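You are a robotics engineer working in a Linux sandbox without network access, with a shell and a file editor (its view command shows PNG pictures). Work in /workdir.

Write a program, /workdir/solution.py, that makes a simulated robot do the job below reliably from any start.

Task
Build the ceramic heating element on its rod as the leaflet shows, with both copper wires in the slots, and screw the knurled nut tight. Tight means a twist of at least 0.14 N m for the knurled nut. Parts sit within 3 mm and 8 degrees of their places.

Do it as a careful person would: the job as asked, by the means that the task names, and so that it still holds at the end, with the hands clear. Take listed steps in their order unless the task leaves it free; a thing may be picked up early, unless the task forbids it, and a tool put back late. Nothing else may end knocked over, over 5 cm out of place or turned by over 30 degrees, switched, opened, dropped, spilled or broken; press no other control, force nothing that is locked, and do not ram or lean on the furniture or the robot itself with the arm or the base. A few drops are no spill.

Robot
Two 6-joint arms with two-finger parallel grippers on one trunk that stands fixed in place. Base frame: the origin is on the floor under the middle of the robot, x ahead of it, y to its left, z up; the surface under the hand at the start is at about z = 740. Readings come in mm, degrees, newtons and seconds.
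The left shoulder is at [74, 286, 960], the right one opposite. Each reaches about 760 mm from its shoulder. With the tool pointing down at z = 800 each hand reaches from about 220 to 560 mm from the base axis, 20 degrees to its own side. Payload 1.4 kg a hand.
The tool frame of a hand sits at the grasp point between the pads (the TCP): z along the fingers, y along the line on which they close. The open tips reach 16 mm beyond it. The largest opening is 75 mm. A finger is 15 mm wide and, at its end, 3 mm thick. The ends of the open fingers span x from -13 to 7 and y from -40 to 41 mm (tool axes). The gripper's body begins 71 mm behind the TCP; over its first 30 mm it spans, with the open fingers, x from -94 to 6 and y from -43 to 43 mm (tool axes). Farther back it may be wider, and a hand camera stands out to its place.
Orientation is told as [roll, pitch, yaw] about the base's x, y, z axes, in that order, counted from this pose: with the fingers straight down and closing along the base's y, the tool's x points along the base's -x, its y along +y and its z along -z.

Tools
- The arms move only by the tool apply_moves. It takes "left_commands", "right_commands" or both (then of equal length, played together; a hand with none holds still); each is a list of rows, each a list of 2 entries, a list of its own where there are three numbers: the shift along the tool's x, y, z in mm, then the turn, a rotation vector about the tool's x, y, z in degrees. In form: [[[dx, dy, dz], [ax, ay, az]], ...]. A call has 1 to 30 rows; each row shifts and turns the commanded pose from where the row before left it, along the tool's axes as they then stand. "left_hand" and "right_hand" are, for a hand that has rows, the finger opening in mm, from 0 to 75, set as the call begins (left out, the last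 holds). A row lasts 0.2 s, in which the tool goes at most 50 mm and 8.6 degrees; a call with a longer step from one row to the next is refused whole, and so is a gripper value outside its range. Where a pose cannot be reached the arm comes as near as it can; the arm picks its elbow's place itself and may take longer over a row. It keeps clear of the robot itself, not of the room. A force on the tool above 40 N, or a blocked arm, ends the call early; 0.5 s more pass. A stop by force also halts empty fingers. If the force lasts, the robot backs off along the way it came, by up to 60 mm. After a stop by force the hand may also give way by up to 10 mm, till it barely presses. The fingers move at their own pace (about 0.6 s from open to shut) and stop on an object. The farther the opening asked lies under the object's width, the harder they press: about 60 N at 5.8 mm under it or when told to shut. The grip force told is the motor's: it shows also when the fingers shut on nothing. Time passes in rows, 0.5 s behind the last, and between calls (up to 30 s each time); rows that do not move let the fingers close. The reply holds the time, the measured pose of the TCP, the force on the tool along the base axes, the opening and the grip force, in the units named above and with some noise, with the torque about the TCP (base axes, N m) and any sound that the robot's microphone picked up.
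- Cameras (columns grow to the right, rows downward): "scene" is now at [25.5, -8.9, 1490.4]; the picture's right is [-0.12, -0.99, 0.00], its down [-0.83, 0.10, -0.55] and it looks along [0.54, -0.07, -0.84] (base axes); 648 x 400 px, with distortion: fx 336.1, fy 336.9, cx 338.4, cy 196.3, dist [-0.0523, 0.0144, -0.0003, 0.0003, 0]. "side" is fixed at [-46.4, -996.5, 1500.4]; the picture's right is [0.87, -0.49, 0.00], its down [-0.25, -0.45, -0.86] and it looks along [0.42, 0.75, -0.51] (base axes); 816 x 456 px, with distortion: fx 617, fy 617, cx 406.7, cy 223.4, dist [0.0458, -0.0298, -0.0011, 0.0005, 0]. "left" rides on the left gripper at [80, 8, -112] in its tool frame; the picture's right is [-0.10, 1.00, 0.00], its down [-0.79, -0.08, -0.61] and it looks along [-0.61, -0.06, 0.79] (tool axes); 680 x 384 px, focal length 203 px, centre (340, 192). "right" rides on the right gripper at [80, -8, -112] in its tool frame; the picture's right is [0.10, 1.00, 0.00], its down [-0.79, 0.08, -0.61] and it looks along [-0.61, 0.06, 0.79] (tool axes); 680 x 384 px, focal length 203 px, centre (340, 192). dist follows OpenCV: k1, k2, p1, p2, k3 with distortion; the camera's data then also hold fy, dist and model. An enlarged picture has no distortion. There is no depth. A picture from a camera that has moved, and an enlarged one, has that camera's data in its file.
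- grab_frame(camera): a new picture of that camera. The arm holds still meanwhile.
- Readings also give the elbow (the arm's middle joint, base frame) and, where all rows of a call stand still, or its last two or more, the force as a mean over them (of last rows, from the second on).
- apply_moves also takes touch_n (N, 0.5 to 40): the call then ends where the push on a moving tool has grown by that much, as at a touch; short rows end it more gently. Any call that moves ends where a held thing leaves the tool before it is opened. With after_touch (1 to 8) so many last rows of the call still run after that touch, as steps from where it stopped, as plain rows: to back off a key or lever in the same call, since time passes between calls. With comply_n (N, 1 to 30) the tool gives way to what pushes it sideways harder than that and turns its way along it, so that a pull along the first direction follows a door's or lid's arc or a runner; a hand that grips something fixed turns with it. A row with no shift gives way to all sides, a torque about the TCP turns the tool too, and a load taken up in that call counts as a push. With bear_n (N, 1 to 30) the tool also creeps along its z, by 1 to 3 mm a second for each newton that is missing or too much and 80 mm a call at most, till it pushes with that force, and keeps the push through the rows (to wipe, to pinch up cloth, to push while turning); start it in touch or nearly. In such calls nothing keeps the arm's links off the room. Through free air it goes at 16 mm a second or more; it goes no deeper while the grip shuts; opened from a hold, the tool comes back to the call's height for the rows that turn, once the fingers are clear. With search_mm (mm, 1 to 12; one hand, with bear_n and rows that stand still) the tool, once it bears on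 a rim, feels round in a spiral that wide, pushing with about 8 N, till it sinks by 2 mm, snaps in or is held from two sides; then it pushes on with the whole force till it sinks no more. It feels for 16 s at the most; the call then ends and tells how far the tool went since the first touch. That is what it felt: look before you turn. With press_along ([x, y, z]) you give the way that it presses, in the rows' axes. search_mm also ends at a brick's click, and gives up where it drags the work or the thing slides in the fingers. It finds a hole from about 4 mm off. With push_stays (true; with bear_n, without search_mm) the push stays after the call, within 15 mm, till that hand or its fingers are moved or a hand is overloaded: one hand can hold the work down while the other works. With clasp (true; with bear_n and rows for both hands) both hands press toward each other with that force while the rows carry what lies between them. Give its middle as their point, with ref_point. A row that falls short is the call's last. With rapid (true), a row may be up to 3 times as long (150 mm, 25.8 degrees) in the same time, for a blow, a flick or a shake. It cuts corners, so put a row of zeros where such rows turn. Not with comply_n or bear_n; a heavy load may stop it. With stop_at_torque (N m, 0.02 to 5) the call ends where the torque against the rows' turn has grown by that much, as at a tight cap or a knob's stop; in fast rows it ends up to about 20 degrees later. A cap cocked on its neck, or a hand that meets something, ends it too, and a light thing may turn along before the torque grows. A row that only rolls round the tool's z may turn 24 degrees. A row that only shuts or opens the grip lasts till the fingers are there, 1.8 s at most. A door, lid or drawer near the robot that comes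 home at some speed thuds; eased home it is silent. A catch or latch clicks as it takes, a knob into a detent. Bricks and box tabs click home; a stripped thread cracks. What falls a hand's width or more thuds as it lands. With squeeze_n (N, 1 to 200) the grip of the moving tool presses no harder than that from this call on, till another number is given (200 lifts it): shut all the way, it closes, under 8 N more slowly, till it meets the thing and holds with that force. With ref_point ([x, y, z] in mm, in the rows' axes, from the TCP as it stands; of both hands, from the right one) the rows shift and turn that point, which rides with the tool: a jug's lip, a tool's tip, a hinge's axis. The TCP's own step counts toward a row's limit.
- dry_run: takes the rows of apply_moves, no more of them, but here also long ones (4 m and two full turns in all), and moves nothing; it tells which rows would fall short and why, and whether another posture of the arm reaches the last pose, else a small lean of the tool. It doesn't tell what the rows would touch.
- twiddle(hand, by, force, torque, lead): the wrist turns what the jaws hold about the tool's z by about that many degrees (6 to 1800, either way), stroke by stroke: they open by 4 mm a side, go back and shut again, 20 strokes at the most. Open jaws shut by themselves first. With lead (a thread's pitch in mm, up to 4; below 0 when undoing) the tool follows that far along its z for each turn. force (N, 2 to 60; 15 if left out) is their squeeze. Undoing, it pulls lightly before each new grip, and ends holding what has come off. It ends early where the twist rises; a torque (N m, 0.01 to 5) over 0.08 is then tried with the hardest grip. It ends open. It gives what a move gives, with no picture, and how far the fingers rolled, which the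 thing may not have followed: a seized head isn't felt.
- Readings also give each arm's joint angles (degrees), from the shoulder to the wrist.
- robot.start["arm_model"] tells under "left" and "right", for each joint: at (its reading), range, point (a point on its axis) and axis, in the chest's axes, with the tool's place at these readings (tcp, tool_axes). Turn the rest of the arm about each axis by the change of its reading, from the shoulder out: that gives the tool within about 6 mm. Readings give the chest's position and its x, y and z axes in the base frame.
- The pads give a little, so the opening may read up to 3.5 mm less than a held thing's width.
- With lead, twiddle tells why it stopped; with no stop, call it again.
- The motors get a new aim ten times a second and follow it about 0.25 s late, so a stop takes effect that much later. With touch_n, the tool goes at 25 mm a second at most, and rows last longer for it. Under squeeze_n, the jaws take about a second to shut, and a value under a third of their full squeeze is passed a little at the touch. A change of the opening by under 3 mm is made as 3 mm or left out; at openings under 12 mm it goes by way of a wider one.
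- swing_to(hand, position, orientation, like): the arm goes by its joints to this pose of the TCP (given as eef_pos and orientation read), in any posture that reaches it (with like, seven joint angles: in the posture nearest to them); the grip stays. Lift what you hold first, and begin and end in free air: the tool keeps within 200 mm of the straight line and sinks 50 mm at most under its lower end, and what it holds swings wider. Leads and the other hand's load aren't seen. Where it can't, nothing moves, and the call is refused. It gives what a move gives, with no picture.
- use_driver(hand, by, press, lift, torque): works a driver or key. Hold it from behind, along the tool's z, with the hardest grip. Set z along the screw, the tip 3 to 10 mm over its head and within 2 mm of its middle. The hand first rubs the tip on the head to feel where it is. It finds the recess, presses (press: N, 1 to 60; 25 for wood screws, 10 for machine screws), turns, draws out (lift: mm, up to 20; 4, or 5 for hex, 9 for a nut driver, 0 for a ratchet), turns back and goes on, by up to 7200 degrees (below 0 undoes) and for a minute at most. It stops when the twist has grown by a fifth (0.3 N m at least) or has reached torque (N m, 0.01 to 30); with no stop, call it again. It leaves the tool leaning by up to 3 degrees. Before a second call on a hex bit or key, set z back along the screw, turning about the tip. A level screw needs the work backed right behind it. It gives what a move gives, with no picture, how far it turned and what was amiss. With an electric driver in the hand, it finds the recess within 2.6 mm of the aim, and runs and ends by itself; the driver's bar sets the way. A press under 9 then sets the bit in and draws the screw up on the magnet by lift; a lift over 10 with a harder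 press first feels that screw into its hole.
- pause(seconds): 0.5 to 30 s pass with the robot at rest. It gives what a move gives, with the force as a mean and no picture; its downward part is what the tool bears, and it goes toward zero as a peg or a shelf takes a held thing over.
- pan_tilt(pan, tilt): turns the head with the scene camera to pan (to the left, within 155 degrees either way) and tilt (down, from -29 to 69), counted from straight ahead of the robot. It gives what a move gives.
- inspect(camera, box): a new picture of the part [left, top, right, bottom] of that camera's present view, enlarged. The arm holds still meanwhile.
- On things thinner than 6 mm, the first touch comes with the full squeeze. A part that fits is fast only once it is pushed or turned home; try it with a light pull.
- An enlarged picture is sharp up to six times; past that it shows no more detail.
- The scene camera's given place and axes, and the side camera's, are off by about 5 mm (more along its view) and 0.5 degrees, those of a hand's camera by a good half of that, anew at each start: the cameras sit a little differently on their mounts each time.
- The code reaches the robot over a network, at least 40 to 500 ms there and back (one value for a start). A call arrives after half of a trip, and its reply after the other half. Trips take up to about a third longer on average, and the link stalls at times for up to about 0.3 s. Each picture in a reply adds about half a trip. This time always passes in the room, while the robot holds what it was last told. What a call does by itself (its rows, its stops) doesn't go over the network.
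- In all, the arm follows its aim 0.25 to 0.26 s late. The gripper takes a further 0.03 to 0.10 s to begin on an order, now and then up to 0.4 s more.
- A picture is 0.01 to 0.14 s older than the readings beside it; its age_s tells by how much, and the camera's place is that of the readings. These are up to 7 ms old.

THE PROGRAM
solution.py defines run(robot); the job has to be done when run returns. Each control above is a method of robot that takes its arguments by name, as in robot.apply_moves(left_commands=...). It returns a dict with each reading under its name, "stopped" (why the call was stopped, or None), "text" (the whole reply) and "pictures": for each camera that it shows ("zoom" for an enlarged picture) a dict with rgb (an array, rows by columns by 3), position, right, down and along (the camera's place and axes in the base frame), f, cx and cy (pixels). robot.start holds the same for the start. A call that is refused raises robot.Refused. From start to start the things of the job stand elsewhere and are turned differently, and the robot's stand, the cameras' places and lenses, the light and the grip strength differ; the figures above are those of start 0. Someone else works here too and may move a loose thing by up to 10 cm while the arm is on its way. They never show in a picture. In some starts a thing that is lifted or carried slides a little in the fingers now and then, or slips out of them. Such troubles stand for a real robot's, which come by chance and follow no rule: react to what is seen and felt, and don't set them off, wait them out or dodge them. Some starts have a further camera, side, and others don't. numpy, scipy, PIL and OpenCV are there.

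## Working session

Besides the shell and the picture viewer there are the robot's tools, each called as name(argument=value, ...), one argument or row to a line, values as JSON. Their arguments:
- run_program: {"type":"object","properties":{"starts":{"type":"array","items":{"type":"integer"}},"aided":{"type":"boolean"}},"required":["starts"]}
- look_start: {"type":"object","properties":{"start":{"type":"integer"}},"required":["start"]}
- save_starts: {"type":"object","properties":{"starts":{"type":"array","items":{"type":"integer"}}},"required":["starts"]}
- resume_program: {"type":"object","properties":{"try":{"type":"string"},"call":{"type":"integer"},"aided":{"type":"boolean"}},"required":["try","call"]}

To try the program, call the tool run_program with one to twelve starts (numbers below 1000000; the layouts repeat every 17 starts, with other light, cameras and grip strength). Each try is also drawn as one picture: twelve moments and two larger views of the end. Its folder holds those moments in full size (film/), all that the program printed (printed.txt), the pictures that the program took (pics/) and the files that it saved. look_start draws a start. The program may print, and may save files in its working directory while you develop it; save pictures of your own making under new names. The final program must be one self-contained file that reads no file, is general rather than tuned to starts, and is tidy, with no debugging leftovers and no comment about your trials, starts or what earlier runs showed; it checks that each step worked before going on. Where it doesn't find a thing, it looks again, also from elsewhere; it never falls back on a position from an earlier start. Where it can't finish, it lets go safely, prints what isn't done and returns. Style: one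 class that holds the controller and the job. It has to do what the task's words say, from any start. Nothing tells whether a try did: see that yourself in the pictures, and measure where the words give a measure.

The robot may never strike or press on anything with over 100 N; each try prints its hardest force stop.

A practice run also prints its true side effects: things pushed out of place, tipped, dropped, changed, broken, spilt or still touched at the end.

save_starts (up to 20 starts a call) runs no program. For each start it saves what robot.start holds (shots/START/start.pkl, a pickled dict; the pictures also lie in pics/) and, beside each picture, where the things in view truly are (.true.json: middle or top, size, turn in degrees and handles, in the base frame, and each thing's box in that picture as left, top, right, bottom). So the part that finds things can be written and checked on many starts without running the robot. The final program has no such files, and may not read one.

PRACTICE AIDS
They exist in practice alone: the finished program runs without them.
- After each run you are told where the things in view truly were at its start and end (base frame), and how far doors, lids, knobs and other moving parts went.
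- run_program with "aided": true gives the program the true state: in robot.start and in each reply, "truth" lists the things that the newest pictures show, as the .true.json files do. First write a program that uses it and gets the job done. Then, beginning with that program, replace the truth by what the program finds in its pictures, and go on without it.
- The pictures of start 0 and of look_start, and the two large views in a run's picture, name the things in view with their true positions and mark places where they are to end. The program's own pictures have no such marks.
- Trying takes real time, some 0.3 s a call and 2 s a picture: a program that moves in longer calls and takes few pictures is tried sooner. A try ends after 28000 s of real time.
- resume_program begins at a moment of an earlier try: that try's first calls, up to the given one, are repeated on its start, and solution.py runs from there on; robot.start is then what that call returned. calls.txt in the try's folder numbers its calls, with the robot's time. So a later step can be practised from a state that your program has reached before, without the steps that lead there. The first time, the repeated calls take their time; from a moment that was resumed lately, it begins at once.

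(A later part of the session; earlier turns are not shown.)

```bash
cd /workdir && cat dev/p1_geom.py dev/p2_arm.py
```

```text
from functools import partial
from itertools import product
from types import SimpleNamespace as Record

import cv2
import numpy as np
from scipy.spatial.transform import Rotation

UP = np.array([0.0, 0.0, 1.0])


# ---------------------------------------------------------------- poses

def turn(degrees):
    """Rotation matrix of a rotation vector in degrees."""
    return cv2.Rodrigues(np.radians(np.asarray(degrees, float)))[0]


def turn_of(matrix):
    """Rotation vector in degrees of a rotation matrix."""
    return Rotation.from_matrix(matrix[:3, :3]).as_rotvec(degrees=True)


def frame(origin=(0, 0, 0), axes=None):
    """4 x 4 pose from a place and a rotation matrix."""
    pose = np.eye(4)
    pose[:3, 3] = origin
    if axes is not None:
        pose[:3, :3] = axes
    return pose


def spin(degrees):
    return frame(axes=turn([0, 0, degrees]))


def inverse(pose):
    return frame(-pose[:3, :3].T @ pose[:3, 3], pose[:3, :3].T)


def place(pose, points):
    return np.asarray(points, float) @ pose[:3, :3].T + pose[:3, 3]


def nudged(pose, shift=(0, 0, 0), degrees=(0, 0, 0)):
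    """The pose shifted, and turned about its own origin, along the base axes."""
    return frame(pose[:3, 3] + shift, turn(degrees) @ pose[:3, :3])


def difference(pose, other):
    """Shift and turn (base axes) that lead from `other` to `pose`."""
    return np.r_[pose[:3, 3] - other[:3, 3], turn_of(pose[:3, :3] @ other[:3, :3].T)]


def length(vector):
    return np.linalg.norm(vector, axis=-1)


def unit(vector):
    return vector / np.maximum(length(vector), 1e-9)[..., None]


def angle(a, b):
    return np.degrees(np.arccos(np.clip(unit(a) @ unit(b), -1, 1)))


def swing(a, b):
    """Shortest rotation that takes direction a to direction b."""
    axis = np.cross(a, b)
    if length(axis) < 1e-9:
        axis = np.cross(a, [0.6, 0.8, 0.0])
    return turn(unit(axis) * angle(a, b))


def heading(vector):
    return np.degrees(np.arctan2(vector[1], vector[0]))


def wrapped(degrees, period=360.0):
    return (degrees + period / 2) % period - period / 2


def tool_axes(yaw, lean):
    """Axes of a tool that points down, leaned forward along the heading `yaw`."""
    return turn([0, 0, yaw]) @ turn([0, -lean, 0]) @ np.diag([-1.0, 1.0, -1.0])


def route(corners, pace):
    """Poses along straight lines through `corners`, at most `pace` mm and 8 degrees apart."""
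    poses = []
    for start, end in zip(corners, corners[1:]):
        way = difference(end, start)
        count = int(max(length(way[:3]) / pace, length(way[3:]) / 8)) + 1
        poses += [nudged(start, way[:3] * i / count, way[3:] * i / count) for i in range(1, count + 1)]
    return poses


# ---------------------------------------------------------------- arms

SPARE_REACH = 8.0


def arm_of(model, chest):
    """Kinematic data, in the base frame, of the joints that can move."""
    limits = np.array(model["range"], float)
    used = limits[:, 1] > limits[:, 0]
    axes = Rotation.from_matrix(np.array(model["tool_axes"]).T).as_matrix()
    return Record(used=used, limits=limits[used], rest=np.array(model["at"])[used],
                  points=place(chest, model["point"])[used],
                  axes=unit(np.array(model["axis"])[used] @ chest[:3, :3].T),
                  tool=chest @ frame(model["tcp"], axes), offset=np.zeros(3))


def chain(arm, joints):
    """Tool poses, joint axes and joint points for rows of joint angles."""
    joints = np.atleast_2d(joints)
    link = np.tile(np.eye(4), (len(joints), 1, 1))
    axes, points = [], []
    for axis, point, moved in zip(arm.axes, arm.points, np.radians(joints - arm.rest).T):
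        axes.append(link[:, :3, :3] @ axis)
        points.append(link[:, :3, :3] @ point + link[:, :3, 3])
        step = np.tile(np.eye(4), (len(joints), 1, 1))
        step[:, :3, :3] = Rotation.from_rotvec(moved[:, None] * axis).as_matrix()
        step[:, :3, 3] = point - step[:, :3, :3] @ point
        link = link @ step
    return link @ arm.tool, np.stack(axes, 1), np.stack(points, 1)


def solve(arm, poses):
    """Joint angles for each pose, and the room that the arm has there.

    That is the least of the joints' degrees from their limits and the mm that it can stretch with some to spare.
    """
    poses = np.reshape(poses, (-1, 4, 4))
    wrist = poses[:, :3, 3] - 150 * poses[:, :3, 2] - arm.points[0]
    joints = np.tile([0.0, 25.0, 100.0, 20.0, 90.0, 0.0], (len(poses), 1))
    joints[:, 0] = np.degrees(np.arctan2(wrist[:, 1], wrist[:, 0]))
    for _ in range(20):
        tool, axes, points = chain(arm, joints)
        twist = Rotation.from_matrix(poses[:, :3, :3] @ tool[:, :3, :3].transpose(0, 2, 1))
        error = np.hstack([poses[:, :3, 3] - tool[:, :3, 3], 200 * twist.as_rotvec()])
        if length(error).max() < 0.01:
            break
        slopes = np.dstack([np.cross(axes, tool[:, None, :3, 3] - points), 200 * axes])
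        normal = slopes @ slopes.transpose(0, 2, 1) + 20 * np.eye(6)
        step = np.degrees(np.linalg.solve(normal, slopes @ error[..., None])[..., 0])
        joints += step / np.maximum(1, np.abs(step).max(1, keepdims=True) / 25)
        joints = np.clip(joints, *arm.limits.T)
    stretch = length(np.diff(arm.points[1:4], axis=0)).sum() - length(points[:, 3] - points[:, 1])
    room = np.c_[joints - arm.limits[:, 0], arm.limits[:, 1] - joints, stretch - SPARE_REACH].min(1)
    return joints, np.where(length(error) < 0.5, room, -99)


def strain(room):
    """The cost of a pose in which the arm has this much room."""
    return np.maximum(0, 25 - room) ** 2 / 90
```

```bash
cd /workdir && cat dev/p3_vision.py
```

```text
# ---------------------------------------------------------------- shapes

SLOT_HALF_ANGLE = np.radians(15.0)
SLOT_FLOOR = 10.3
ROD_LENGTH = 136.0
ROD_RADIUS = 2.9
WIRE_OFFSET = 13.78
WIRE_RADIUS = 1.56
WIRE_DROP = 33.8
THREAD_LENGTH = 21.8
HEAD_HEIGHT = 162.0
POST_HEIGHT = 9.0
BOARD = np.array([270.0, 130.0, 12.0])
TABLE_HEIGHT = 740.0


def solid(profile, rims=None, slots=False, windows=False, at=(0, 0, 0)):
    """A turned body. `profile` holds (radius, z) from top to bottom; `rims` are its sharp edges.

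    A body without any only hides what lies behind it.
    """
    return Record(profile=np.array(profile, float), slots=slots, windows=windows,
                  rims=range(len(profile)) if rims is None else rims, at=np.array(at, float))


def kind_of(name, height, radius, colour, body, flips=True, waist=0.0):
    """A kind of part. One that `flips` may go on the rod with either face up; it is held at its `waist`."""
    return Record(name=name, height=height, radius=radius, tint=np.array(colour), model=[body], slots=body.slots,
                  flips=flips, waist=waist)


SPACER = kind_of("cold spacer", 22, 18.0, (0.0, 0.02),
                 solid([(3.6, 11), (18, 11), (18, -11), (3.6, -11)], slots=True))
BOBBIN = kind_of("wound bobbin", 28, 18.0, (0.08, 0.23),
                 solid([(3.6, 14), (18, 14), (18, -14), (3.6, -14)], slots=True, windows=True))
DISC = kind_of("end disc", 12, 18.0, (0.48, 0.3),
               solid([(3.5, 5.95), (13.95, 5.95), (17.8, 1.9), (17.8, -5.95), (3.5, -5.95)]), False)
WASHER = kind_of("thick washer", 4, 11.0, (0.0, 0.0),
                 solid([(4.3, 2), (10.7, 2), (11, 1.7), (11, -1.7), (10.7, -2), (4.3, -2)], range(4)))
NUT = kind_of("knurled nut", 14, 13.0, (0.19, 0.74),
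              solid([(3.3, 6.95), (11.75, 6.95), (12.6, 6.05), (12.6, -2.75), (11.75, -3.2), (7, -3.2), (7, -6.85),
                     (3.3, -6.85)], (0, 1, 2, 3, 6, 7)), False, 1.7)
COVERED_DISC = DISC.model + [solid([(0, 10.3), (12, 10.3), (12, 5.9), (0, 5.9)], ())]
ORDER = [SPACER, BOBBIN, BOBBIN, BOBBIN, DISC, WASHER, NUT]
KINDS = [SPACER, BOBBIN, DISC, WASHER, NUT]
FLIP = frame(axes=turn([180, 0, 0]))


def extent(kind, pose):
    """How far a part in this pose reaches sideways, and up or down, from its middle."""
    cosine = min(1.0, abs(pose[2, 2]))
    sine, half = np.sqrt(1 - cosine ** 2), kind.height / 2
    return np.hypot(kind.radius, half * sine), half * cosine + kind.radius * sine


def levelled(kind, pose):
    """The pose with the part's upper face counted as its top, and made level if it nearly is."""
    if kind.flips and pose[2, 2] < 0:
        pose = pose @ FLIP
    if abs(pose[2, 2]) < np.cos(np.radians(13)):
        return pose
    return frame(pose[:3, 3], swing(pose[:3, 2], UP * np.sign(pose[2, 2])) @ pose[:3, :3])


def head_model(bare):
    """The top `bare` mm of the rod and its wires. The origin is the rod's tip, the wires lie on x."""
    levels = [0, -1.65, -min(THREAD_LENGTH, bare - 0.1), -bare]
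    rod = solid([(0, 0), *zip([2.0] + [ROD_RADIUS] * 3, levels), (0, -bare)],
                (1, 3) if bare > THREAD_LENGTH + 2 else (1,))
    if bare < WIRE_DROP + 10:
        return [rod]
    wire = [(0, -WIRE_DROP), (0.7, -WIRE_DROP), (WIRE_RADIUS, -WIRE_DROP - 1.7), (WIRE_RADIUS, -bare), (0, -bare)]
    return [rod] + [solid(wire, (1,), at=(side * WIRE_OFFSET, 0, 0)) for side in (1, -1)]


def bare_rod(stacked):
    """How much of the rod stands free above the first so many parts."""
    return ROD_LENGTH - sum(kind.height for kind in ORDER[:stacked])


def stack_model(stacked):
    """The free end of the rod, and below it the topmost wide part."""
    count = min(stacked, ORDER.index(WASHER))
    top = ORDER[count - 1]
    bodies = COVERED_DISC if count < stacked else top.model if count else []
    middle = -UP * (bare_rod(count) + top.height / 2)
    return head_model(bare_rod(stacked)) + [solid(body.profile, body.rims, body.slots, at=middle) for body in bodies]


def inside(body, points):
    local = points - body.at
    radius, z = np.hypot(local[..., 0], local[..., 1]), local[..., 2]
    wall = body.profile[1:-1][::-1]
    outer = np.interp(z, wall[:, 1] + np.arange(len(wall)) * 1e-6, wall[:, 0])
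    hit = (z > wall[0, 1] + 0.05) & (z < wall[-1, 1] - 0.05)
    hit &= (radius < outer - 0.05) & (radius > body.profile[:, 0].min() + 0.05)
    if body.slots:
        beside = np.abs(local[..., 1]) > np.abs(local[..., 0]) * np.tan(SLOT_HALF_ANGLE) + 0.05
        hit &= (radius < SLOT_FLOOR - 0.05) | beside
    return hit


def polar(radius, phi, z):
    return np.array([radius * np.cos(phi), radius * np.sin(phi), z])


def segment(start, end, count):
    """Points and tangents along a straight edge."""
    share = (np.arange(count)[:, None] + 0.5) / count
    return np.hstack([start + (end - start) * share, np.tile(unit(end - start), (count, 1))])


def arc(radius, z, first, last, count):
    """Points and tangents along a level arc."""
    phi = first + (last - first) * (np.arange(count) + 0.5) / count
    return np.c_[radius * np.cos(phi), radius * np.sin(phi), np.full(count, z), -np.sin(phi), np.cos(phi), 0 * phi]


def fixed_edges(body):
    """The sharp edges of a body."""
    found, half = [], SLOT_HALF_ANGLE
    for radius, z in body.profile[list(body.rims)]:
        if not (body.slots and radius > SLOT_FLOOR):
            found.append(arc(radius, z, 0, 2 * np.pi, max(24, int(6.3 * radius))))
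            continue
        for middle in (0, np.pi):
            found.append(arc(radius, z, middle + half, middle + np.pi - half, 45))
            found.append(arc(SLOT_FLOOR, z, middle - half, middle + half, 5))
            found += [segment(polar(SLOT_FLOOR, phi, z), polar(radius, phi, z), 7)
                      for phi in (middle - half, middle + half)]
    radius, top, bottom = body.profile[:, 0].max(), body.profile[0, 1], body.profile[-1, 1]
    if body.slots:
        found += [segment(polar(radius, phi, top), polar(radius, phi, bottom), int(top - bottom))
                  for phi in (-half, half, np.pi - half, np.pi + half)]
    if body.windows:
        for middle in np.radians([45, 90, 135, 225, 270, 315]):
            found += [segment(polar(radius, phi, 11.8), polar(radius, phi, -11.8), 10)
                      for phi in (middle - 0.12, middle + 0.12)]
            found += [arc(radius, z, middle - 0.08, middle + 0.08, 2) for z in (11.8, -11.8)]
    return np.vstack(found)


def edges(body, eye):
    """Sharp edges and silhouettes of a body as seen from `eye`: rows of point and tangent."""
    if not hasattr(body, "sharp"):
        body.sharp = fixed_edges(body)
    found, eye = [body.sharp], eye - body.at
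    for (r1, z1), (r2, z2) in zip(body.profile[1:-2], body.profile[2:-1]):
        if z1 - z2 < 1.2:
            continue
        cosine = (r1 + (r2 - r1) * (eye[2] - z1) / (z2 - z1)) / length(eye[:2])
        for side in (1, -1) if abs(cosine) < 0.98 else ():
            phi = np.arctan2(eye[1], eye[0]) + side * np.arccos(cosine)
            if not (body.slots and abs(np.sin(phi)) < np.sin(SLOT_HALF_ANGLE)):
                found.append(segment(polar(r1, phi, z1), polar(r2, phi, z2), int(np.clip(z1 - z2, 8, 70))))
    return np.vstack(found) + np.r_[body.at, 0, 0, 0]


# ---------------------------------------------------------------- fitting shapes to pictures

RAY_STEPS = np.array([0.3, 0.7, 1.3, 2, 3, 4.5, 6, 8, 10, 13, 16, 20, 24, 28, 33, 39, 46])
FAINT_EDGE = 0.04
SEEN = 0.42


def view_of(picture):
    left, _, right = np.linalg.svd(np.array([picture["right"], picture["down"], picture["along"]], float))
    rgb = picture["rgb"].astype(np.float32)
    return Record(eye=np.array(picture["position"], float), axes=left @ right, f=picture["f"],
                  centre=np.array([picture["cx"], picture["cy"]]) - 0.5, size=np.array(rgb.shape[1::-1]),
                  rgb=cv2.GaussianBlur(rgb, (0, 0), 0.8), fields={}, screens=[])


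def project(view, points):
    local = (points - view.eye) @ view.axes.T
    return view.centre + view.f * local[..., :2] / local[..., 2:]


def ray(view, pixels):
    plane = (np.asarray(pixels, float) - view.centre) / view.f
    return unit(plane @ view.axes[:2] + view.axes[2])


def outline(view, model, pose):
    """The model's edge points that the view shows: their places, pixels and picture normals."""
    eye = place(inverse(pose), view.eye)
    found = np.vstack([edges(body, eye) for body in model if len(body.rims)])
    sight = found[:, None, :3] + unit(eye - found[:, :3])[:, None] * RAY_STEPS[:, None]
    hidden = np.any([inside(body, sight).any(1) for body in model], 0)
    for test, where in view.screens:
        hidden |= test(place(inverse(where) @ pose, sight)).any(1)
    points = place(pose, found[:, :3])
    pixels = project(view, points)
    along = unit(project(view, points + 0.05 * found[:, 3:] @ pose[:3, :3].T) - pixels)
    shown = ~hidden & np.all((pixels > 3) & (pixels < view.size - 4), 1)
    return points[shown], pixels[shown], along[shown, ::-1] * [-1, 1]


def nearest_edges(view, pixels, normals, reach):
    """Distance along each normal to the likeliest edge within `reach` pixels, and its weight."""
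    steps = np.arange(-reach - 1, reach + 1.01, 0.5)
    colours = 0
    for aside in (-2, 0, 2):
        spots = pixels[:, None] + steps[:, None] * normals[:, None] + aside * normals[:, None, ::-1] * [1, -1]
        colours = colours + cv2.remap(view.rgb, spots.astype(np.float32), None, cv2.INTER_LINEAR,
                                      borderMode=cv2.BORDER_REPLICATE) / 3
    slope = length(colours[:, 2:] - colours[:, :-2]) / (colours.mean((1, 2))[:, None] + 10)
    steps, middle = steps[2:-2], slope[:, 1:-1]
    merit = (middle >= slope[:, :-2]) & (middle > slope[:, 2:])
    merit = merit * np.sqrt(middle) * np.exp(-(steps / reach) ** 2)
    best, row = merit.argmax(1), np.arange(len(pixels))
    before, peak, after = slope[row, best], slope[row, best + 1], slope[row, best + 2]
    distance = steps[best] + 0.25 * (before - after) / np.minimum(before - 2 * peak + after, -1e-9)
    found = merit.max(1) > 0
    return np.where(found, distance, 0), found * peak ** 2 / (peak ** 2 + FAINT_EDGE ** 2)


def refine(view, model, pose, doubt, reaches=(8, 5, 3, 2, 2, 2)):
    """Fit the pose to the edges in the view.

    `doubt` tells how far it may be off: in mm, in degrees and, where that differs, in mm of depth.
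    """
    spring, expected = np.diag(10 / np.repeat(doubt[:2], 3) ** 2), pose
    sight = unit(pose[:3, 3] - view.eye)
    spring[:3, :3] += np.outer(sight, sight) * (10 / doubt[2 % len(doubt)] ** 2 - spring[0, 0])
    for reach in reaches:
        points, pixels, normals = outline(view, model, pose)
        if len(points) < 20:
            return Record(pose=pose, score=0.0)
        local = (points - view.eye) @ view.axes.T
        depth = local[:, 2:]
        pull = np.hstack([normals, -(normals * local[:, :2]).sum(1, keepdims=True) / depth])
        pull = pull * view.f / depth @ view.axes
        slopes = np.hstack([pull, np.radians(np.cross(points - pose[:3, 3], pull))])
        distance, weight = nearest_edges(view, pixels, normals, reach)
        step, back = np.zeros(6), spring @ difference(expected, pose)
        for slack in reach * np.array([0.8, 0.8, 0.5, 0.5, 0.5, 0.5]):
            trust = weight / (1 + ((distance - slopes @ step) / slack) ** 2) ** 2
            step = np.linalg.solve(slopes.T * trust @ slopes + spring, slopes.T @ (trust * distance) + back)
        pose = nudged(pose, step[:3], step[3:])
    return Record(pose=pose, score=float(np.mean(weight * np.exp(-(distance - slopes @ step) ** 2))))


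def edge_field(view, shrink):
    """Strength and doubled direction of the picture's edges, at a reduced size."""
    if shrink not in view.fields:
        level = np.log(view.rgb + 10)
        gx, gy = cv2.Sobel(level, -1, 1, 0) / 8, cv2.Sobel(level, -1, 0, 1) / 8
        xx, yy, xy = (gx * gx).sum(2), (gy * gy).sum(2), (gx * gy).sum(2)
        field = np.dstack([xx - yy, 2 * xy]) / (xx + yy + FAINT_EDGE ** 2)[..., None]
        view.fields[shrink] = cv2.GaussianBlur(field, (0, 0), 0.8 * shrink)[::shrink, ::shrink]
    return view.fields[shrink]


def sweep(view, model, pose, reach, shrink=2):
    """Slide the model's outline up to `reach` mm across the picture, to where it lies on edges."""
    _, pixels, normals = outline(view, model, pose)
    if len(pixels) < 20:
        return Record(pose=pose, score=0.0)
    margin = int(reach * view.f / length(pose[:3, 3] - view.eye) / shrink) + 1
    cells = np.round(pixels / shrink).astype(int)
    low, high = cells.min(0), cells.max(0) + 1
    pattern = np.zeros((*(high - low)[::-1], 2), np.float32)
    doubled = np.c_[normals[:, 0] ** 2 - normals[:, 1] ** 2, 2 * normals[:, 0] * normals[:, 1]]
    np.add.at(pattern, tuple((cells - low).T[::-1]), doubled / len(cells))
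    field = np.pad(edge_field(view, shrink), ((margin, margin), (margin, margin), (0, 0)))
    window = field[low[1]:high[1] + 2 * margin, low[0]:high[0] + 2 * margin]
    _, score, _, at = cv2.minMaxLoc(cv2.matchTemplate(window, pattern, cv2.TM_CCORR))
    aim = ray(view, project(view, pose[:3, 3]) + (np.array(at) - margin) * shrink)
    about_eye = frame(view.eye, swing(pose[:3, 3] - view.eye, aim)) @ frame(-view.eye)
    return Record(pose=about_eye @ pose, score=score)


def score_of(fit):
    return fit.score


def locate(view, model, guesses, reach, doubt, tries=3, merit=score_of):
    """Best fit of the model within `reach` mm of any of the guessed poses."""
    swept = []
    for guess in guesses:
        sight = guess[:3, 3] - view.eye
        count = min(5, int(min(reach, 2 * doubt[2 % len(doubt)]) / length(sight) / 0.04 + 0.5))
        swept += [sweep(view, model, nudged(guess, sight * 0.04 * k), reach) for k in range(-count, count + 1)]
    swept.sort(key=lambda fit: -fit.score)
    return max((refine(view, model, fit.pose, doubt) for fit in swept[:tries]), key=merit)


def outdo(view, kind, fit, doubt, merit=score_of):
    """The best of a fit and its look-alikes: the part with its slots elsewhere, or upside down."""
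    turns = [spin(degrees) for degrees in range(15, 180, 15)] if kind.slots else [] if kind.flips else [FLIP]
    starts = [sweep(view, kind.model, fit.pose @ turned, 1 if kind.slots else 5, 1).pose for turned in turns]
    return max([fit, *(refine(view, kind.model, start, doubt, (4, 3, 2, 2)) for start in starts)], key=merit)


def keep_turn(kind, pose, earlier):
    """A round part's turn about its axis cannot be seen: it keeps the one it had."""
    if kind.slots:
        return pose
    return frame(pose[:3, 3], swing(earlier[:3, 2], pose[:3, 2]) @ earlier[:3, :3])


# ---------------------------------------------------------------- searching the table

WOOD = np.array([0.19, 0.3])
MAP_CELL = 2.0
MAP = np.mgrid[220:820:MAP_CELL, -560:560:MAP_CELL, 0:1][..., 0].transpose(1, 2, 0)


def tint(rgb):
    """A colour without its brightness: the log ratios of red to green and of green to blue."""
    level = np.log(rgb + 6.0)
    return level[..., :2] - level[..., 1:]


def shows(view, point, margin):
    """Whether the view shows the point with `margin` mm to spare all round."""
    depth, pixel = (point - view.eye) @ view.axes[2], project(view, point)
    return depth > 0 and min(*pixel, *(view.size - pixel)) > margin * view.f / depth


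def colours_at(view, points):
    pixels = project(view, points).astype(np.float32)
    return cv2.remap(view.rgb, pixels, None, cv2.INTER_LINEAR, borderMode=cv2.BORDER_REPLICATE)


def stain(view, kind, pose):
    """The share of a part in this pose that the view shows in another colour than the part's."""
    rings = np.array([arc(radius - 1.8, z - 1.2 * np.sign(z), 0, 2 * np.pi, 40)[:, :3]
                      for radius, z in kind.model[0].profile if radius > 10])
    return np.mean(np.interp(length(tint(colours_at(view, place(pose, rings))) - kind.tint), [0.12, 0.3], [0, 1]))


def has_tint(view, kind, spot, reach):
    """Whether a patch of the part's colour lies within `reach` mm of `spot`."""
    steps = np.linspace(-reach, reach, 25)
    patch = spot + steps[:, None, None] * view.axes[0] + steps[:, None] * view.axes[1]
    return np.sum(length(tint(colours_at(view, patch)) - kind.tint) < 0.13) > 20


def find_board(view):
    """Best fit of the board's top, with x along its length and y away from the robot.

    In light and in shade, the wood is redder than the table all along its edge.
    """
    places = MAP + UP * (TABLE_HEIGHT + BOARD[2])
    redness = tint(colours_at(view, places))[..., 0]
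    cells = MAP_CELL * np.mgrid[-160:161, -160:161].transpose(1, 2, 0)

    def fit_at(yaw):
        axes = turn([0, 0, yaw])
        depth = (BOARD[:2] - np.abs(cells @ axes[:2, :2])).min(-1)
        band = depth * np.exp(-(depth / 9) ** 2)
        band /= np.where(band > 0, band[band > 0].sum(), -band[band < 0].sum())
        _, contrast, _, at = cv2.minMaxLoc(cv2.filter2D(redness, -1, band))
        return Record(pose=frame(places[at[::-1]], axes), score=contrast)

    rough = max(map(fit_at, range(-180, 0, 3)), key=score_of)
    return max(map(fit_at, heading(rough.pose[:3, 0]) + np.linspace(-2, 2, 9)), key=score_of)


def balanced(view, head):
    """The view without the colour cast that it shows on the board."""
    wood = place(head, [(x, y, -HEAD_HEIGHT) for x in range(-260, 261, 10) for y in range(-120, 121, 10)])
    wood = [spot for spot in wood if shows(view, spot, 0)]
    if len(wood) > 30:
        red, yellow = np.median(tint(colours_at(view, np.array([wood]))), (0, 1)) - WOOD
        view.rgb *= np.exp([-red, 0, yellow])
    return view


def peaks(view, places, strength, least):
    """The places in view where `strength` has a peak, the strongest first."""
    found = (strength > least) & (strength == cv2.dilate(strength, np.ones((17, 17))))
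    return [spot for spot in places[found][np.argsort(-strength[found])] if shows(view, spot, 0)]


def changed_spots(view, earlier):
    """Places that an earlier view showed otherwise."""
    places = MAP + UP * (TABLE_HEIGHT + 20)
    change = np.log(colours_at(view, places) + 15) - np.log(colours_at(earlier, places) + 15)
    change = length(cv2.GaussianBlur(change, (0, 0), 1) - cv2.GaussianBlur(change, (0, 0), 15))
    return peaks(view, places, cv2.GaussianBlur(change, (0, 0), 3), 0.07)


def round_spots(view):
    """Places where edges close round something of a part's size."""
    places = MAP + UP * (TABLE_HEIGHT + 25)
    gx, gy = np.gradient(np.log(colours_at(view, places) + 10), axis=(0, 1))
    field = ((gx + 1j * gy) ** 2).sum(2) / ((gx * gx + gy * gy).sum(2) + FAINT_EDGE ** 2)
    x, y = MAP_CELL * np.mgrid[-16:17, -16:17]
    phi, roundness = np.arctan2(y, x), 0
    for radius in (11, 13, 16, 19, 22):
        sectors = []
        for middle in np.radians(np.arange(0, 360, 60)):
            weight = np.exp(-((np.hypot(x, y) - radius) / 2.5) ** 2) * np.maximum(0, np.cos(phi - middle)) ** 2
            sectors.append(cv2.filter2D(field.real, -1, weight * np.cos(2 * phi) / weight.sum())
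                           + cv2.filter2D(field.imag, -1, weight * np.sin(2 * phi) / weight.sum()))
        roundness = np.maximum(roundness, np.sort(sectors, 0)[:4].mean(0))
    return peaks(view, places, roundness, 0.12)


def stances(kind, tilts):
    """Turns that put a part's axis at these angles from where it was."""
    return [frame(axes=turn([0, 0, bearing]) @ turn([0, tilt, 0]) @ turn([0, 0, spin - bearing]))
            for tilt in tilts for bearing in range(0, 360 if tilt % 180 else 1, 30)
            for spin in range(0, 180 if kind.slots else 1, 36 if tilt else 20)]


def likeness(view, kind, fit):
    """How well edges and colour bear out a fit: about 0.7 for the part itself, under 0.5 for other things."""
    agreement = sweep(view, kind.model, fit.pose, 0, 1).score
    return (fit.score + agreement) / 2 + 0.15 * (kind is NUT) - 0.5 * stain(view, kind, fit.pose)


def best_stance(view, kind, pose, tilts, reach):
    """Best fit of a part within `reach` mm of the pose, and tilted from it by one of `tilts`."""
    guesses, merit = [pose @ stance for stance in stances(kind, tilts)], partial(likeness, view, kind)
    fit = locate(view, kind.model, guesses, reach, (10, 15, 3), 8 if kind.slots else 30, merit)
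    fit = outdo(view, kind, fit, (10, 8, 3), merit) if kind.slots else fit
    return Record(kind=kind, pose=fit.pose, score=merit(fit))


def recognise(view, kind, spot, reach):
    """Best fit of a part within `reach` mm of `spot`, however it may lie."""
    standing = best_stance(view, kind, frame(spot), (0,), reach)
    if standing.score > 0.7:
        return standing
    tilts = (25, 45, 67, 90) if kind.flips else (25, 45, 67, 90, 115, 145, 180)
    lying = best_stance(view, kind, frame(spot), tilts, reach)
    if lying.score > 0.3:
        lying = max(lying, best_stance(view, kind, lying.pose, (0, 18), 6), key=score_of)
    return standing if standing.score > lying.score - 0.04 else lying
```

```bash
cd /workdir && cat dev/p4_control.py dev/p5_survey.py
```

```text
# ---------------------------------------------------------------- the robot and the kit, in mm and degrees

HANDS = ("left", "right")
SIDE = {"left": 1, "right": -1}
TREMBLE = np.array([0.9, 2.0, -1.8, 1.8, 1.3, 1.0])
SHOULDER_PLAY = 1.1
SAG_LIMIT = np.array([8.0, 8.0, 14.0, 2.5, 2.5, 2.5])

# Balls that fill one finger and the gripper's body: x, y (of a finger: beyond its pad), z, radius.
FINGER = np.array([(6, 1.5, 15, 1.4), (-4, 1.5, 15, 1.4), (4, 3, 3, 3), (-14, 3, 3, 3), (2, 6, -12, 5),
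                   (-26, 6, -12, 5), (-1, 10, -30, 9), (-40, 10, -30, 9), (-5, 14, -55, 13), (-80, 14, -55, 13)])
BODY = np.array([(x, y, -86, 17) for x in (-80, -44, -8) for y in (-29, 0, 29)]
                + [(-44, 0, -125, 34), (-44, 0, -175, 36), (-44, 0, -225, 45),
                   (10, 0, -122, 6), (35, 0, -122, 6), (60, 0, -122, 6), (85, 0, -119, 20)])
GRIP_POINTS = [(3, 0, 10), (4, 0, 12), (5, 0, 14)]
NUT_HOLD = frame(NUT.waist * UP, tool_axes(0, 46)) @ frame(-np.array(GRIP_POINTS[0]))
NUT_STROKE = 96.0
TIGHT_TWIST = 0.28  # N m: twice what the task asks for, as the reading includes some friction
REGRASP_COST = 7.0
ATTEMPTS = 9


def other(hand):
    return HANDS[hand == "left"]


def above(tool, height):
    """The tool drawn upward in the plane of its fingers."""
    return nudged(tool, height * unit(UP - tool[2, 1] * tool[:3, 1]))


def rows_for(poses):
    """The steps from each pose to the next, as the robot takes them."""
    steps = [inverse(start) @ end for start, end in zip(poses, poses[1:])]
    return [[step[:3, 3].tolist(), turn_of(step).tolist()] for step in steps]


class Job:
    """Drives the robot and builds the heating element."""

    def __init__(self, robot):
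        self.robot = robot
        self.readings = start = robot.start
        chest = frame(start["chest position"], np.array(start["chest axes"]).T)
        self.arms = {hand: arm_of(start["arm_model"][hand], chest) for hand in HANDS}
        self.aim = {hand: self.tool(hand) for hand in HANDS}
        self.sag = {hand: np.zeros(6) for hand in HANDS}
        self.lenses = {name: view_of(start["pictures"][name]) for name in ("scene", *HANDS)}
        self.mounts = {hand: inverse(self.tool(hand)) @ frame(self.lenses[hand].eye, self.lenses[hand].axes.T)
                       for hand in HANDS}
        self.head = None
        self.first_overview = None
        self.loose = []
        self.posts = []
        self.not_found = []
        self.failed_grasps = []
        self.load = None
        self.stacked = 0
        self.tight = False

    # ------------------------------------------------------------ readings and motion

    def call(self, control, **arguments):
        reply = getattr(self.robot, control)(**arguments)
        if "left_eef_pos" in reply:
            self.readings = reply
        return reply

    def tool(self, hand):
        """The tool's pose as it is read, brought into line with the scene camera."""
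        axes = Rotation.from_euler("xyz", self.readings[hand + "_orientation"], degrees=True).as_matrix()
        return frame(self.readings[hand + "_eef_pos"] + self.arms[hand].offset, axes @ tool_axes(0, 0))

    def shift_arm(self, hand, shift):
        """Correct all that is known of an arm's place. Nothing moves."""
        arm = self.arms[hand]
        arm.offset, arm.points = arm.offset + shift, arm.points + shift
        arm.tool, self.aim[hand] = nudged(arm.tool, shift), nudged(self.aim[hand], shift)

    def gap(self, hand):
        return self.readings[hand + "_finger_gap"]

    def outward(self, hand, point):
        """Heading from the hand's shoulder to a point."""
        return heading(point - self.arms[hand].points[0])

    def follow(self, hand, poses, opening=None, **options):
        """Lead the commanded pose through `poses`, one a row. Gives the reason if the arm was stopped."""
        if opening is not None:
            options[hand + "_hand"] = float(opening)
        for first in range(0, len(poses), 30):
            leg = [self.aim[hand], *poses[first:first + 30]]
            reply = self.call("apply_moves", **{hand + "_commands": rows_for(leg)}, **options)
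            stopped = reply["stopped"] or "out of reach" in reply["text"] and f"the {hand} hand fell short"
            self.aim[hand] = self.tool(hand) if stopped else leg[-1]
            if stopped:
                return stopped
        return None

    def lead(self, hand, poses, **options):
        """Like `follow`, where a stop is a setback."""
        stopped = self.follow(hand, poses, **options)
        if stopped:
            raise RuntimeError(stopped)

    def move(self, hand, *poses, pace=35.0, **options):
        """Go along straight lines through `poses`, at `pace` mm a row."""
        self.lead(hand, route([self.aim[hand], *poses], pace), **options)

    def can_reach(self, hand, *poses):
        rows = rows_for([self.aim[hand], *poses])
        return "short" not in self.call("dry_run", **{hand + "_commands": rows})["text"]

    def ease(self, hand, pose, rows=14):
        """Go a short way while the joints tremble less and less, which undoes their friction."""
        arm = self.arms[hand]
        (start, end), room = solve(arm, [self.aim[hand], pose])
        if room.min() < 1 - SPARE_REACH:
            raise RuntimeError(f"the {hand} arm is at the end of its reach")
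        count = np.arange(rows + 1)[:, None]
        middle = end + (start - end) * np.maximum(0, 1 - (count + 1) / 3)
        self.lead(hand, chain(arm, middle + TREMBLE * (1 - count / rows) * (-1) ** count)[0])

    def approach(self, hand, pose, gain=0.7):
        """One eased step that brings the read pose to `pose`, allowing for the arm's sag."""
        sag = self.sag[hand]
        target = nudged(pose, -sag[:3], -sag[3:])
        way = difference(target, self.aim[hand])
        if length(way[:3]) > 20 or length(way[3:]) > 5:
            self.move(hand, target, pace=12)
        self.ease(hand, target)
        error = difference(self.tool(hand), pose)
        sag[:] = np.clip(sag + gain * error, -SAG_LIMIT, SAG_LIMIT)
        return error

    def settle(self, hand, pose, level, height):
        """Bring the read pose to within about `level` mm sideways and `height` mm in height of `pose`."""
        for attempt in range(7):
            error = self.approach(hand, pose, 0.6)
            slack = 1 + 0.15 * attempt
            if length(error[:2]) < level * slack and abs(error[2]) < height * slack:
                return True
        return False

    def dip(self, hand, depth, play=SHOULDER_PLAY):
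        """Lower the tool by the shoulder alone: the other joints' friction then keeps it from swerving."""
        arm = self.arms[hand]
        joints = np.tile(solve(arm, self.aim[hand])[0], (6, 1))
        radius = length((self.aim[hand][:3, 3] - chain(arm, joints[0])[2][0, 1])[:2])
        joints[:, 1] += np.linspace(0.7 * play, play + np.degrees(depth / radius), len(joints))
        self.lead(hand, chain(arm, joints)[0])

    def fingers(self, hand, opening, **options):
        self.follow(hand, [self.aim[hand]], opening, **options)

    def look(self, camera, middle, span):
        """An enlarged picture that shows `span` mm from top to bottom round the point `middle`."""
        lens = self.lenses[camera]
        if camera in HANDS:
            pose = self.tool(camera) @ self.mounts[camera]
            lens.eye, lens.axes = pose[:3, 3], pose[:3, :3].T
        depth = (middle - lens.eye) @ lens.axes[2]
        stretch = length(middle - lens.eye) / depth
        half = lens.size / 2 * np.clip(span * stretch * lens.f / depth / lens.size[1], 1 / 6, 1)
        centre = np.clip(project(lens, middle), half, lens.size - half)
        reply = self.call("inspect", camera=camera, box=np.r_[centre - half, centre + half].tolist())
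        view = view_of(reply["pictures"]["zoom"])
        if camera in HANDS:
            view.eye += self.arms[camera].offset
            view.tool = frame(view.eye, view.axes.T) @ inverse(self.mounts[camera])
        return view

    # ------------------------------------------------------------ keeping clear of things

    def columns(self, ignore):
        """What stands on the table, as upright cylinders: the middle of each one's top, and its radius."""
        tip = self.head[:3, 3]
        levels = ((0, 4), (min(WIRE_DROP, bare_rod(self.stacked)), 18), (ROD_LENGTH, 34), (HEAD_HEIGHT - 10, 46))
        found = [(tip - UP * depth, radius) for depth, radius in levels]
        found += [(post, 12) for post in self.posts]
        for part in self.loose:
            if part is not ignore:
                wide, high = extent(part.kind, part.pose)
                found.append((part.pose[:3, 3] + high * UP, wide))
        return found

    def distances(self, points, ignore=None):
        """Rough distance of each point from the table and from what stands on it."""
        local = place(inverse(self.head), points)
        height = local[..., 2] + HEAD_HEIGHT
        found = [height + BOARD[2], np.maximum((np.abs(local[..., :2]) - BOARD[:2]).max(-1), height)]
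        for top, radius in self.columns(ignore):
            found.append(np.maximum(length(points[..., :2] - top[:2]) - radius, points[..., 2] - top[2]))
        return np.min(found, 0)

    def elbow_room(self, points):
        """How far each point stays within the space over the board; beyond it stand the leaflet and other things."""
        x, y, z = np.moveaxis(place(inverse(self.head), points) + [0, 0, HEAD_HEIGHT], -1, 0)
        return np.minimum(BOARD[0] + np.minimum(80 + 0.7 * z, 280) - np.abs(x), BOARD[1] + 50 + 0.5 * z - y)

    def clearance(self, poses, opening, ignore=None):
        """For each tool pose the room round the fingers' ends, round the rest of the gripper, and to the sides."""
        poses = np.reshape(poses, (-1, 4, 4))
        fingers = [(FINGER + [0, opening / 2, 0, 0]) * [1, side, 1, 1] for side in (1, -1)]
        balls = np.vstack([*fingers, BODY])
        points = balls[:, :3] @ poses[:, :3, :3].transpose(0, 2, 1) + poses[:, None, :3, 3]
        room, around = self.distances(points, ignore) - balls[:, 3], self.elbow_room(points) - balls[:, 3]
        return room[:, balls[:, 2] > 0].min(1), room[:, balls[:, 2] <= 0].min(1), around.min(1)

    def rest_pose(self, hand):
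        """A pose beside the robot that leaves the table in the scene camera's sight."""
        return frame(self.arms[hand].points[0] + [170, 70 * SIDE[hand], 80], tool_axes(15 * SIDE[hand], 15))

    def easy_pose(self, hand, yaw, height):
        """A pose in the middle of the arm's reach."""
        return frame(self.arms[hand].points[0] * [1, 1, 0] + polar(340, np.radians(yaw), height), tool_axes(yaw, 35))

    def raised(self, hand, pose, height):
        """The pose lifted to `height`, and drawn toward an easy one as far as the arm's reach demands."""
        lifted = nudged(pose, max(0.0, height - pose[2, 3]) * UP)
        options = [lifted, *route([lifted, self.easy_pose(hand, self.outward(hand, pose[:3, 3]), lifted[2, 3])], 10)]
        return options[np.argmax(solve(self.arms[hand], options)[1] > 5)]

    def travel(self, hand, goal, opening=None):
        """Go from one free pose to another, over what lies between them."""
        start, arm, tip = self.aim[hand], self.arms[hand], self.head[2, 3]
        ways = [[self.raised(hand, start, height), self.raised(hand, goal, height)] for height in (tip - 70, tip + 65)]
        ways.append([ways[1][0], self.easy_pose(hand, self.outward(hand, self.head[:3, 3]) / 2, tip + 70), ways[1][1]])
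        for way in ways:
            poses = route(way, 15)
            if solve(arm, poses)[1].min() > 0 and np.min(self.clearance(poses, 75)[:2]) > 35:
                break
        self.move(hand, *way, goal, opening=opening)

    def park(self, hand):
        if length(difference(self.aim[hand], self.rest_pose(hand))[:3]) > 1:
            if self.head is None:
                self.move(hand, self.rest_pose(hand))
            else:
                self.travel(hand, self.rest_pose(hand), 75)

    # ------------------------------------------------------------ finding the kit

    def face_table(self):
        """Take both hands out of the scene camera's way."""
        for hand in HANDS:
            self.park(hand)

    def find_head(self):
        """The head stands in the middle of the kit's board, with its wires along the board."""
        self.face_table()
        for pan, tilt in ((0, 55), (0, 45), (20, 55), (-20, 55)):
            self.call("pan_tilt", pan=pan, tilt=tilt)
            self.lenses["scene"] = view_of(self.call("grab_frame", camera="scene")["pictures"]["scene"])
            board = find_board(self.look("scene", MAP.mean((0, 1)) + UP * TABLE_HEIGHT, 800))
            if board.score > 0.13:
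                self.head = nudged(board.pose, UP * HEAD_HEIGHT)
                return
        raise RuntimeError("the kit's board is not in sight")

    def align(self, hand):
        """Let the hand's camera look at the bare rod, to learn how far the arm's readings are off."""
        self.park(other(hand))
        for aside in (15, 30, 0):
            yaw = heading(self.head[:3, 1]) - aside * SIDE[hand]
            self.travel(hand, frame(self.head[:3, 3] + polar(-80, np.radians(yaw), 30), tool_axes(yaw, 35)))
            fit = self.sight_rod(hand, self.head, 45)
            if fit.score > SEEN:
                self.shift_arm(hand, self.head[:3, 3] - fit.pose[:3, 3])
                return

    def survey(self, wanted):
        """Find the loose parts. While the wanted kind does not show, look from other places too."""
        self.face_table()
        self.loose = []
        middle = self.head[:3, 3] - UP * HEAD_HEIGHT
        overview = self.look("scene", middle, 800)
        self.search("scene", overview, changed_spots(overview, self.first_overview or overview))
        if self.first_overview is None:
            self.first_overview = overview
            self.note_posts()
        for (back, aside), hand in product(((130, 190), (60, 110)), HANDS):
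            if any(part.kind is wanted for part in self.loose):
                return
            self.park(other(hand))
            spot = self.head[:3, 3] + [-back, aside * SIDE[hand], 70]
            self.travel(hand, frame(spot, tool_axes(heading(middle - spot) / 2, 10)), 75)
            self.search(hand, self.look(hand, middle, 2000), [])

    def missing(self, kind):
        """How many parts of this kind are neither on the rod nor known on the table."""
        return sum(due is kind for due in ORDER[self.stacked:]) - sum(part.kind is kind for part in self.loose)

    def is_taken(self, spot, margin):
        """Whether the head or a known part stands at this spot."""
        things = [(self.head, 32), *((part.pose, part.kind.radius) for part in self.loose)]
        return any(length(pose[:2, 3] - spot[:2]) < radius + margin for pose, radius in things)

    def search(self, camera, overview, changed):
        """Look closely at the changed spots, then at the round ones, until no part is missing."""
        views, doubtful = [], []
        margin = 6 if camera == "scene" else 25
        stack = place(self.head, np.outer(np.linspace(bare_rod(self.stacked), HEAD_HEIGHT, 20), -UP))
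        changed = [spot for spot in changed if self.elbow_room(spot) > -40]
        for spot in changed + [spot for spot in round_spots(overview) if self.elbow_room(spot) > -10 - margin]:
            kinds = [kind for kind in KINDS if self.missing(kind) > 0]
            hidden = length(np.cross(stack - overview.eye, unit(spot - overview.eye))).min() < 16 + margin
            if hidden or not kinds or self.is_taken(spot, margin):
                continue
            if not any(shows(view, spot, 42) for view in views):
                views.append(balanced(self.look(camera, spot, 180), self.head))
            view = next((view for view in views if shows(view, spot, 42)), views[-1])
            fits = [recognise(view, kind, spot, 24) for kind in kinds if has_tint(view, kind, spot, 20)]
            if fits:
                part = max(fits, key=score_of)
                self.note_fit(view, part, spot)
                part.pose, part.camera = self.at_rest(part.kind, part.pose, view.eye), camera
                part.score += 0.08 * any(spot is new for new in changed)
                part.score -= 0.15 * sum(earlier.camera == camera and length(earlier.pose[:3, 3] - spot) < 35
                                         for earlier in self.not_found)
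                if not self.is_taken(part.pose[:3, 3], margin):
                    (self.loose if part.score > 0.62 else doubtful).append(part)
        for part in sorted(doubtful, key=score_of, reverse=True):
            if part.score > 0.48 and self.missing(part.kind) > 0 and not self.is_taken(part.pose[:3, 3], margin):
                self.loose.append(part)

    def note_fit(self, *a): pass

    def at_rest(self, kind, pose, eye):
        """The pose moved along the line of sight until the part rests on the board, a post or the table."""
        pose = levelled(kind, pose)
        sight, high = pose[:3, 3] - eye, extent(kind, pose)[1]
        on_table, on_board, on_post = (nudged(pose, sight * (TABLE_HEIGHT + ground + high - pose[2, 3]) / sight[2])
                                       for ground in (0, BOARD[2], BOARD[2] + POST_HEIGHT))
        beyond = (np.abs(place(inverse(self.head), on_board[:3, 3])[:2]) - BOARD[:2]).max()
        if beyond > (-15 if 0.2 < abs(pose[2, 2]) < 0.99 else 3):
            return on_table
        return on_post if any(length(post[:2] - on_post[:2, 3]) < 8 for post in self.posts) else on_board

    def note_posts(self):
        """The disc and the washer wait on low posts."""
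        for part in self.loose:
            if part.kind is DISC or part.kind is WASHER:
                sight = part.pose[:3, 3] - self.lenses["scene"].eye
                part.pose = nudged(part.pose, sight * POST_HEIGHT / sight[2])
                self.posts.append(part.pose[:3, 3])

    def is_on_rod(self, kind):
        """Whether the scene camera shows the part in the next place on the rod."""
        self.face_table()
        seat = self.head @ frame(UP * (kind.height / 2 - bare_rod(self.stacked) + 4 * (kind is NUT)))
        view = balanced(self.look("scene", seat[:3, 3], 150), self.head)
        view.screens = [(partial(inside, head_model(bare_rod(self.stacked))[0]), self.head)]
        fit = best_stance(view, kind, seat, (0,), 22)
        offset = length(np.cross(fit.pose[:3, 3] - seat[:3, 3], unit(seat[:3, 3] - view.eye)))
        self.note_seat(view, fit, seat, offset)
        return fit.score > 0.45 and offset < 8.5 and fit.pose[2, 2] > 0.9

    def note_seat(self, *a): pass
```

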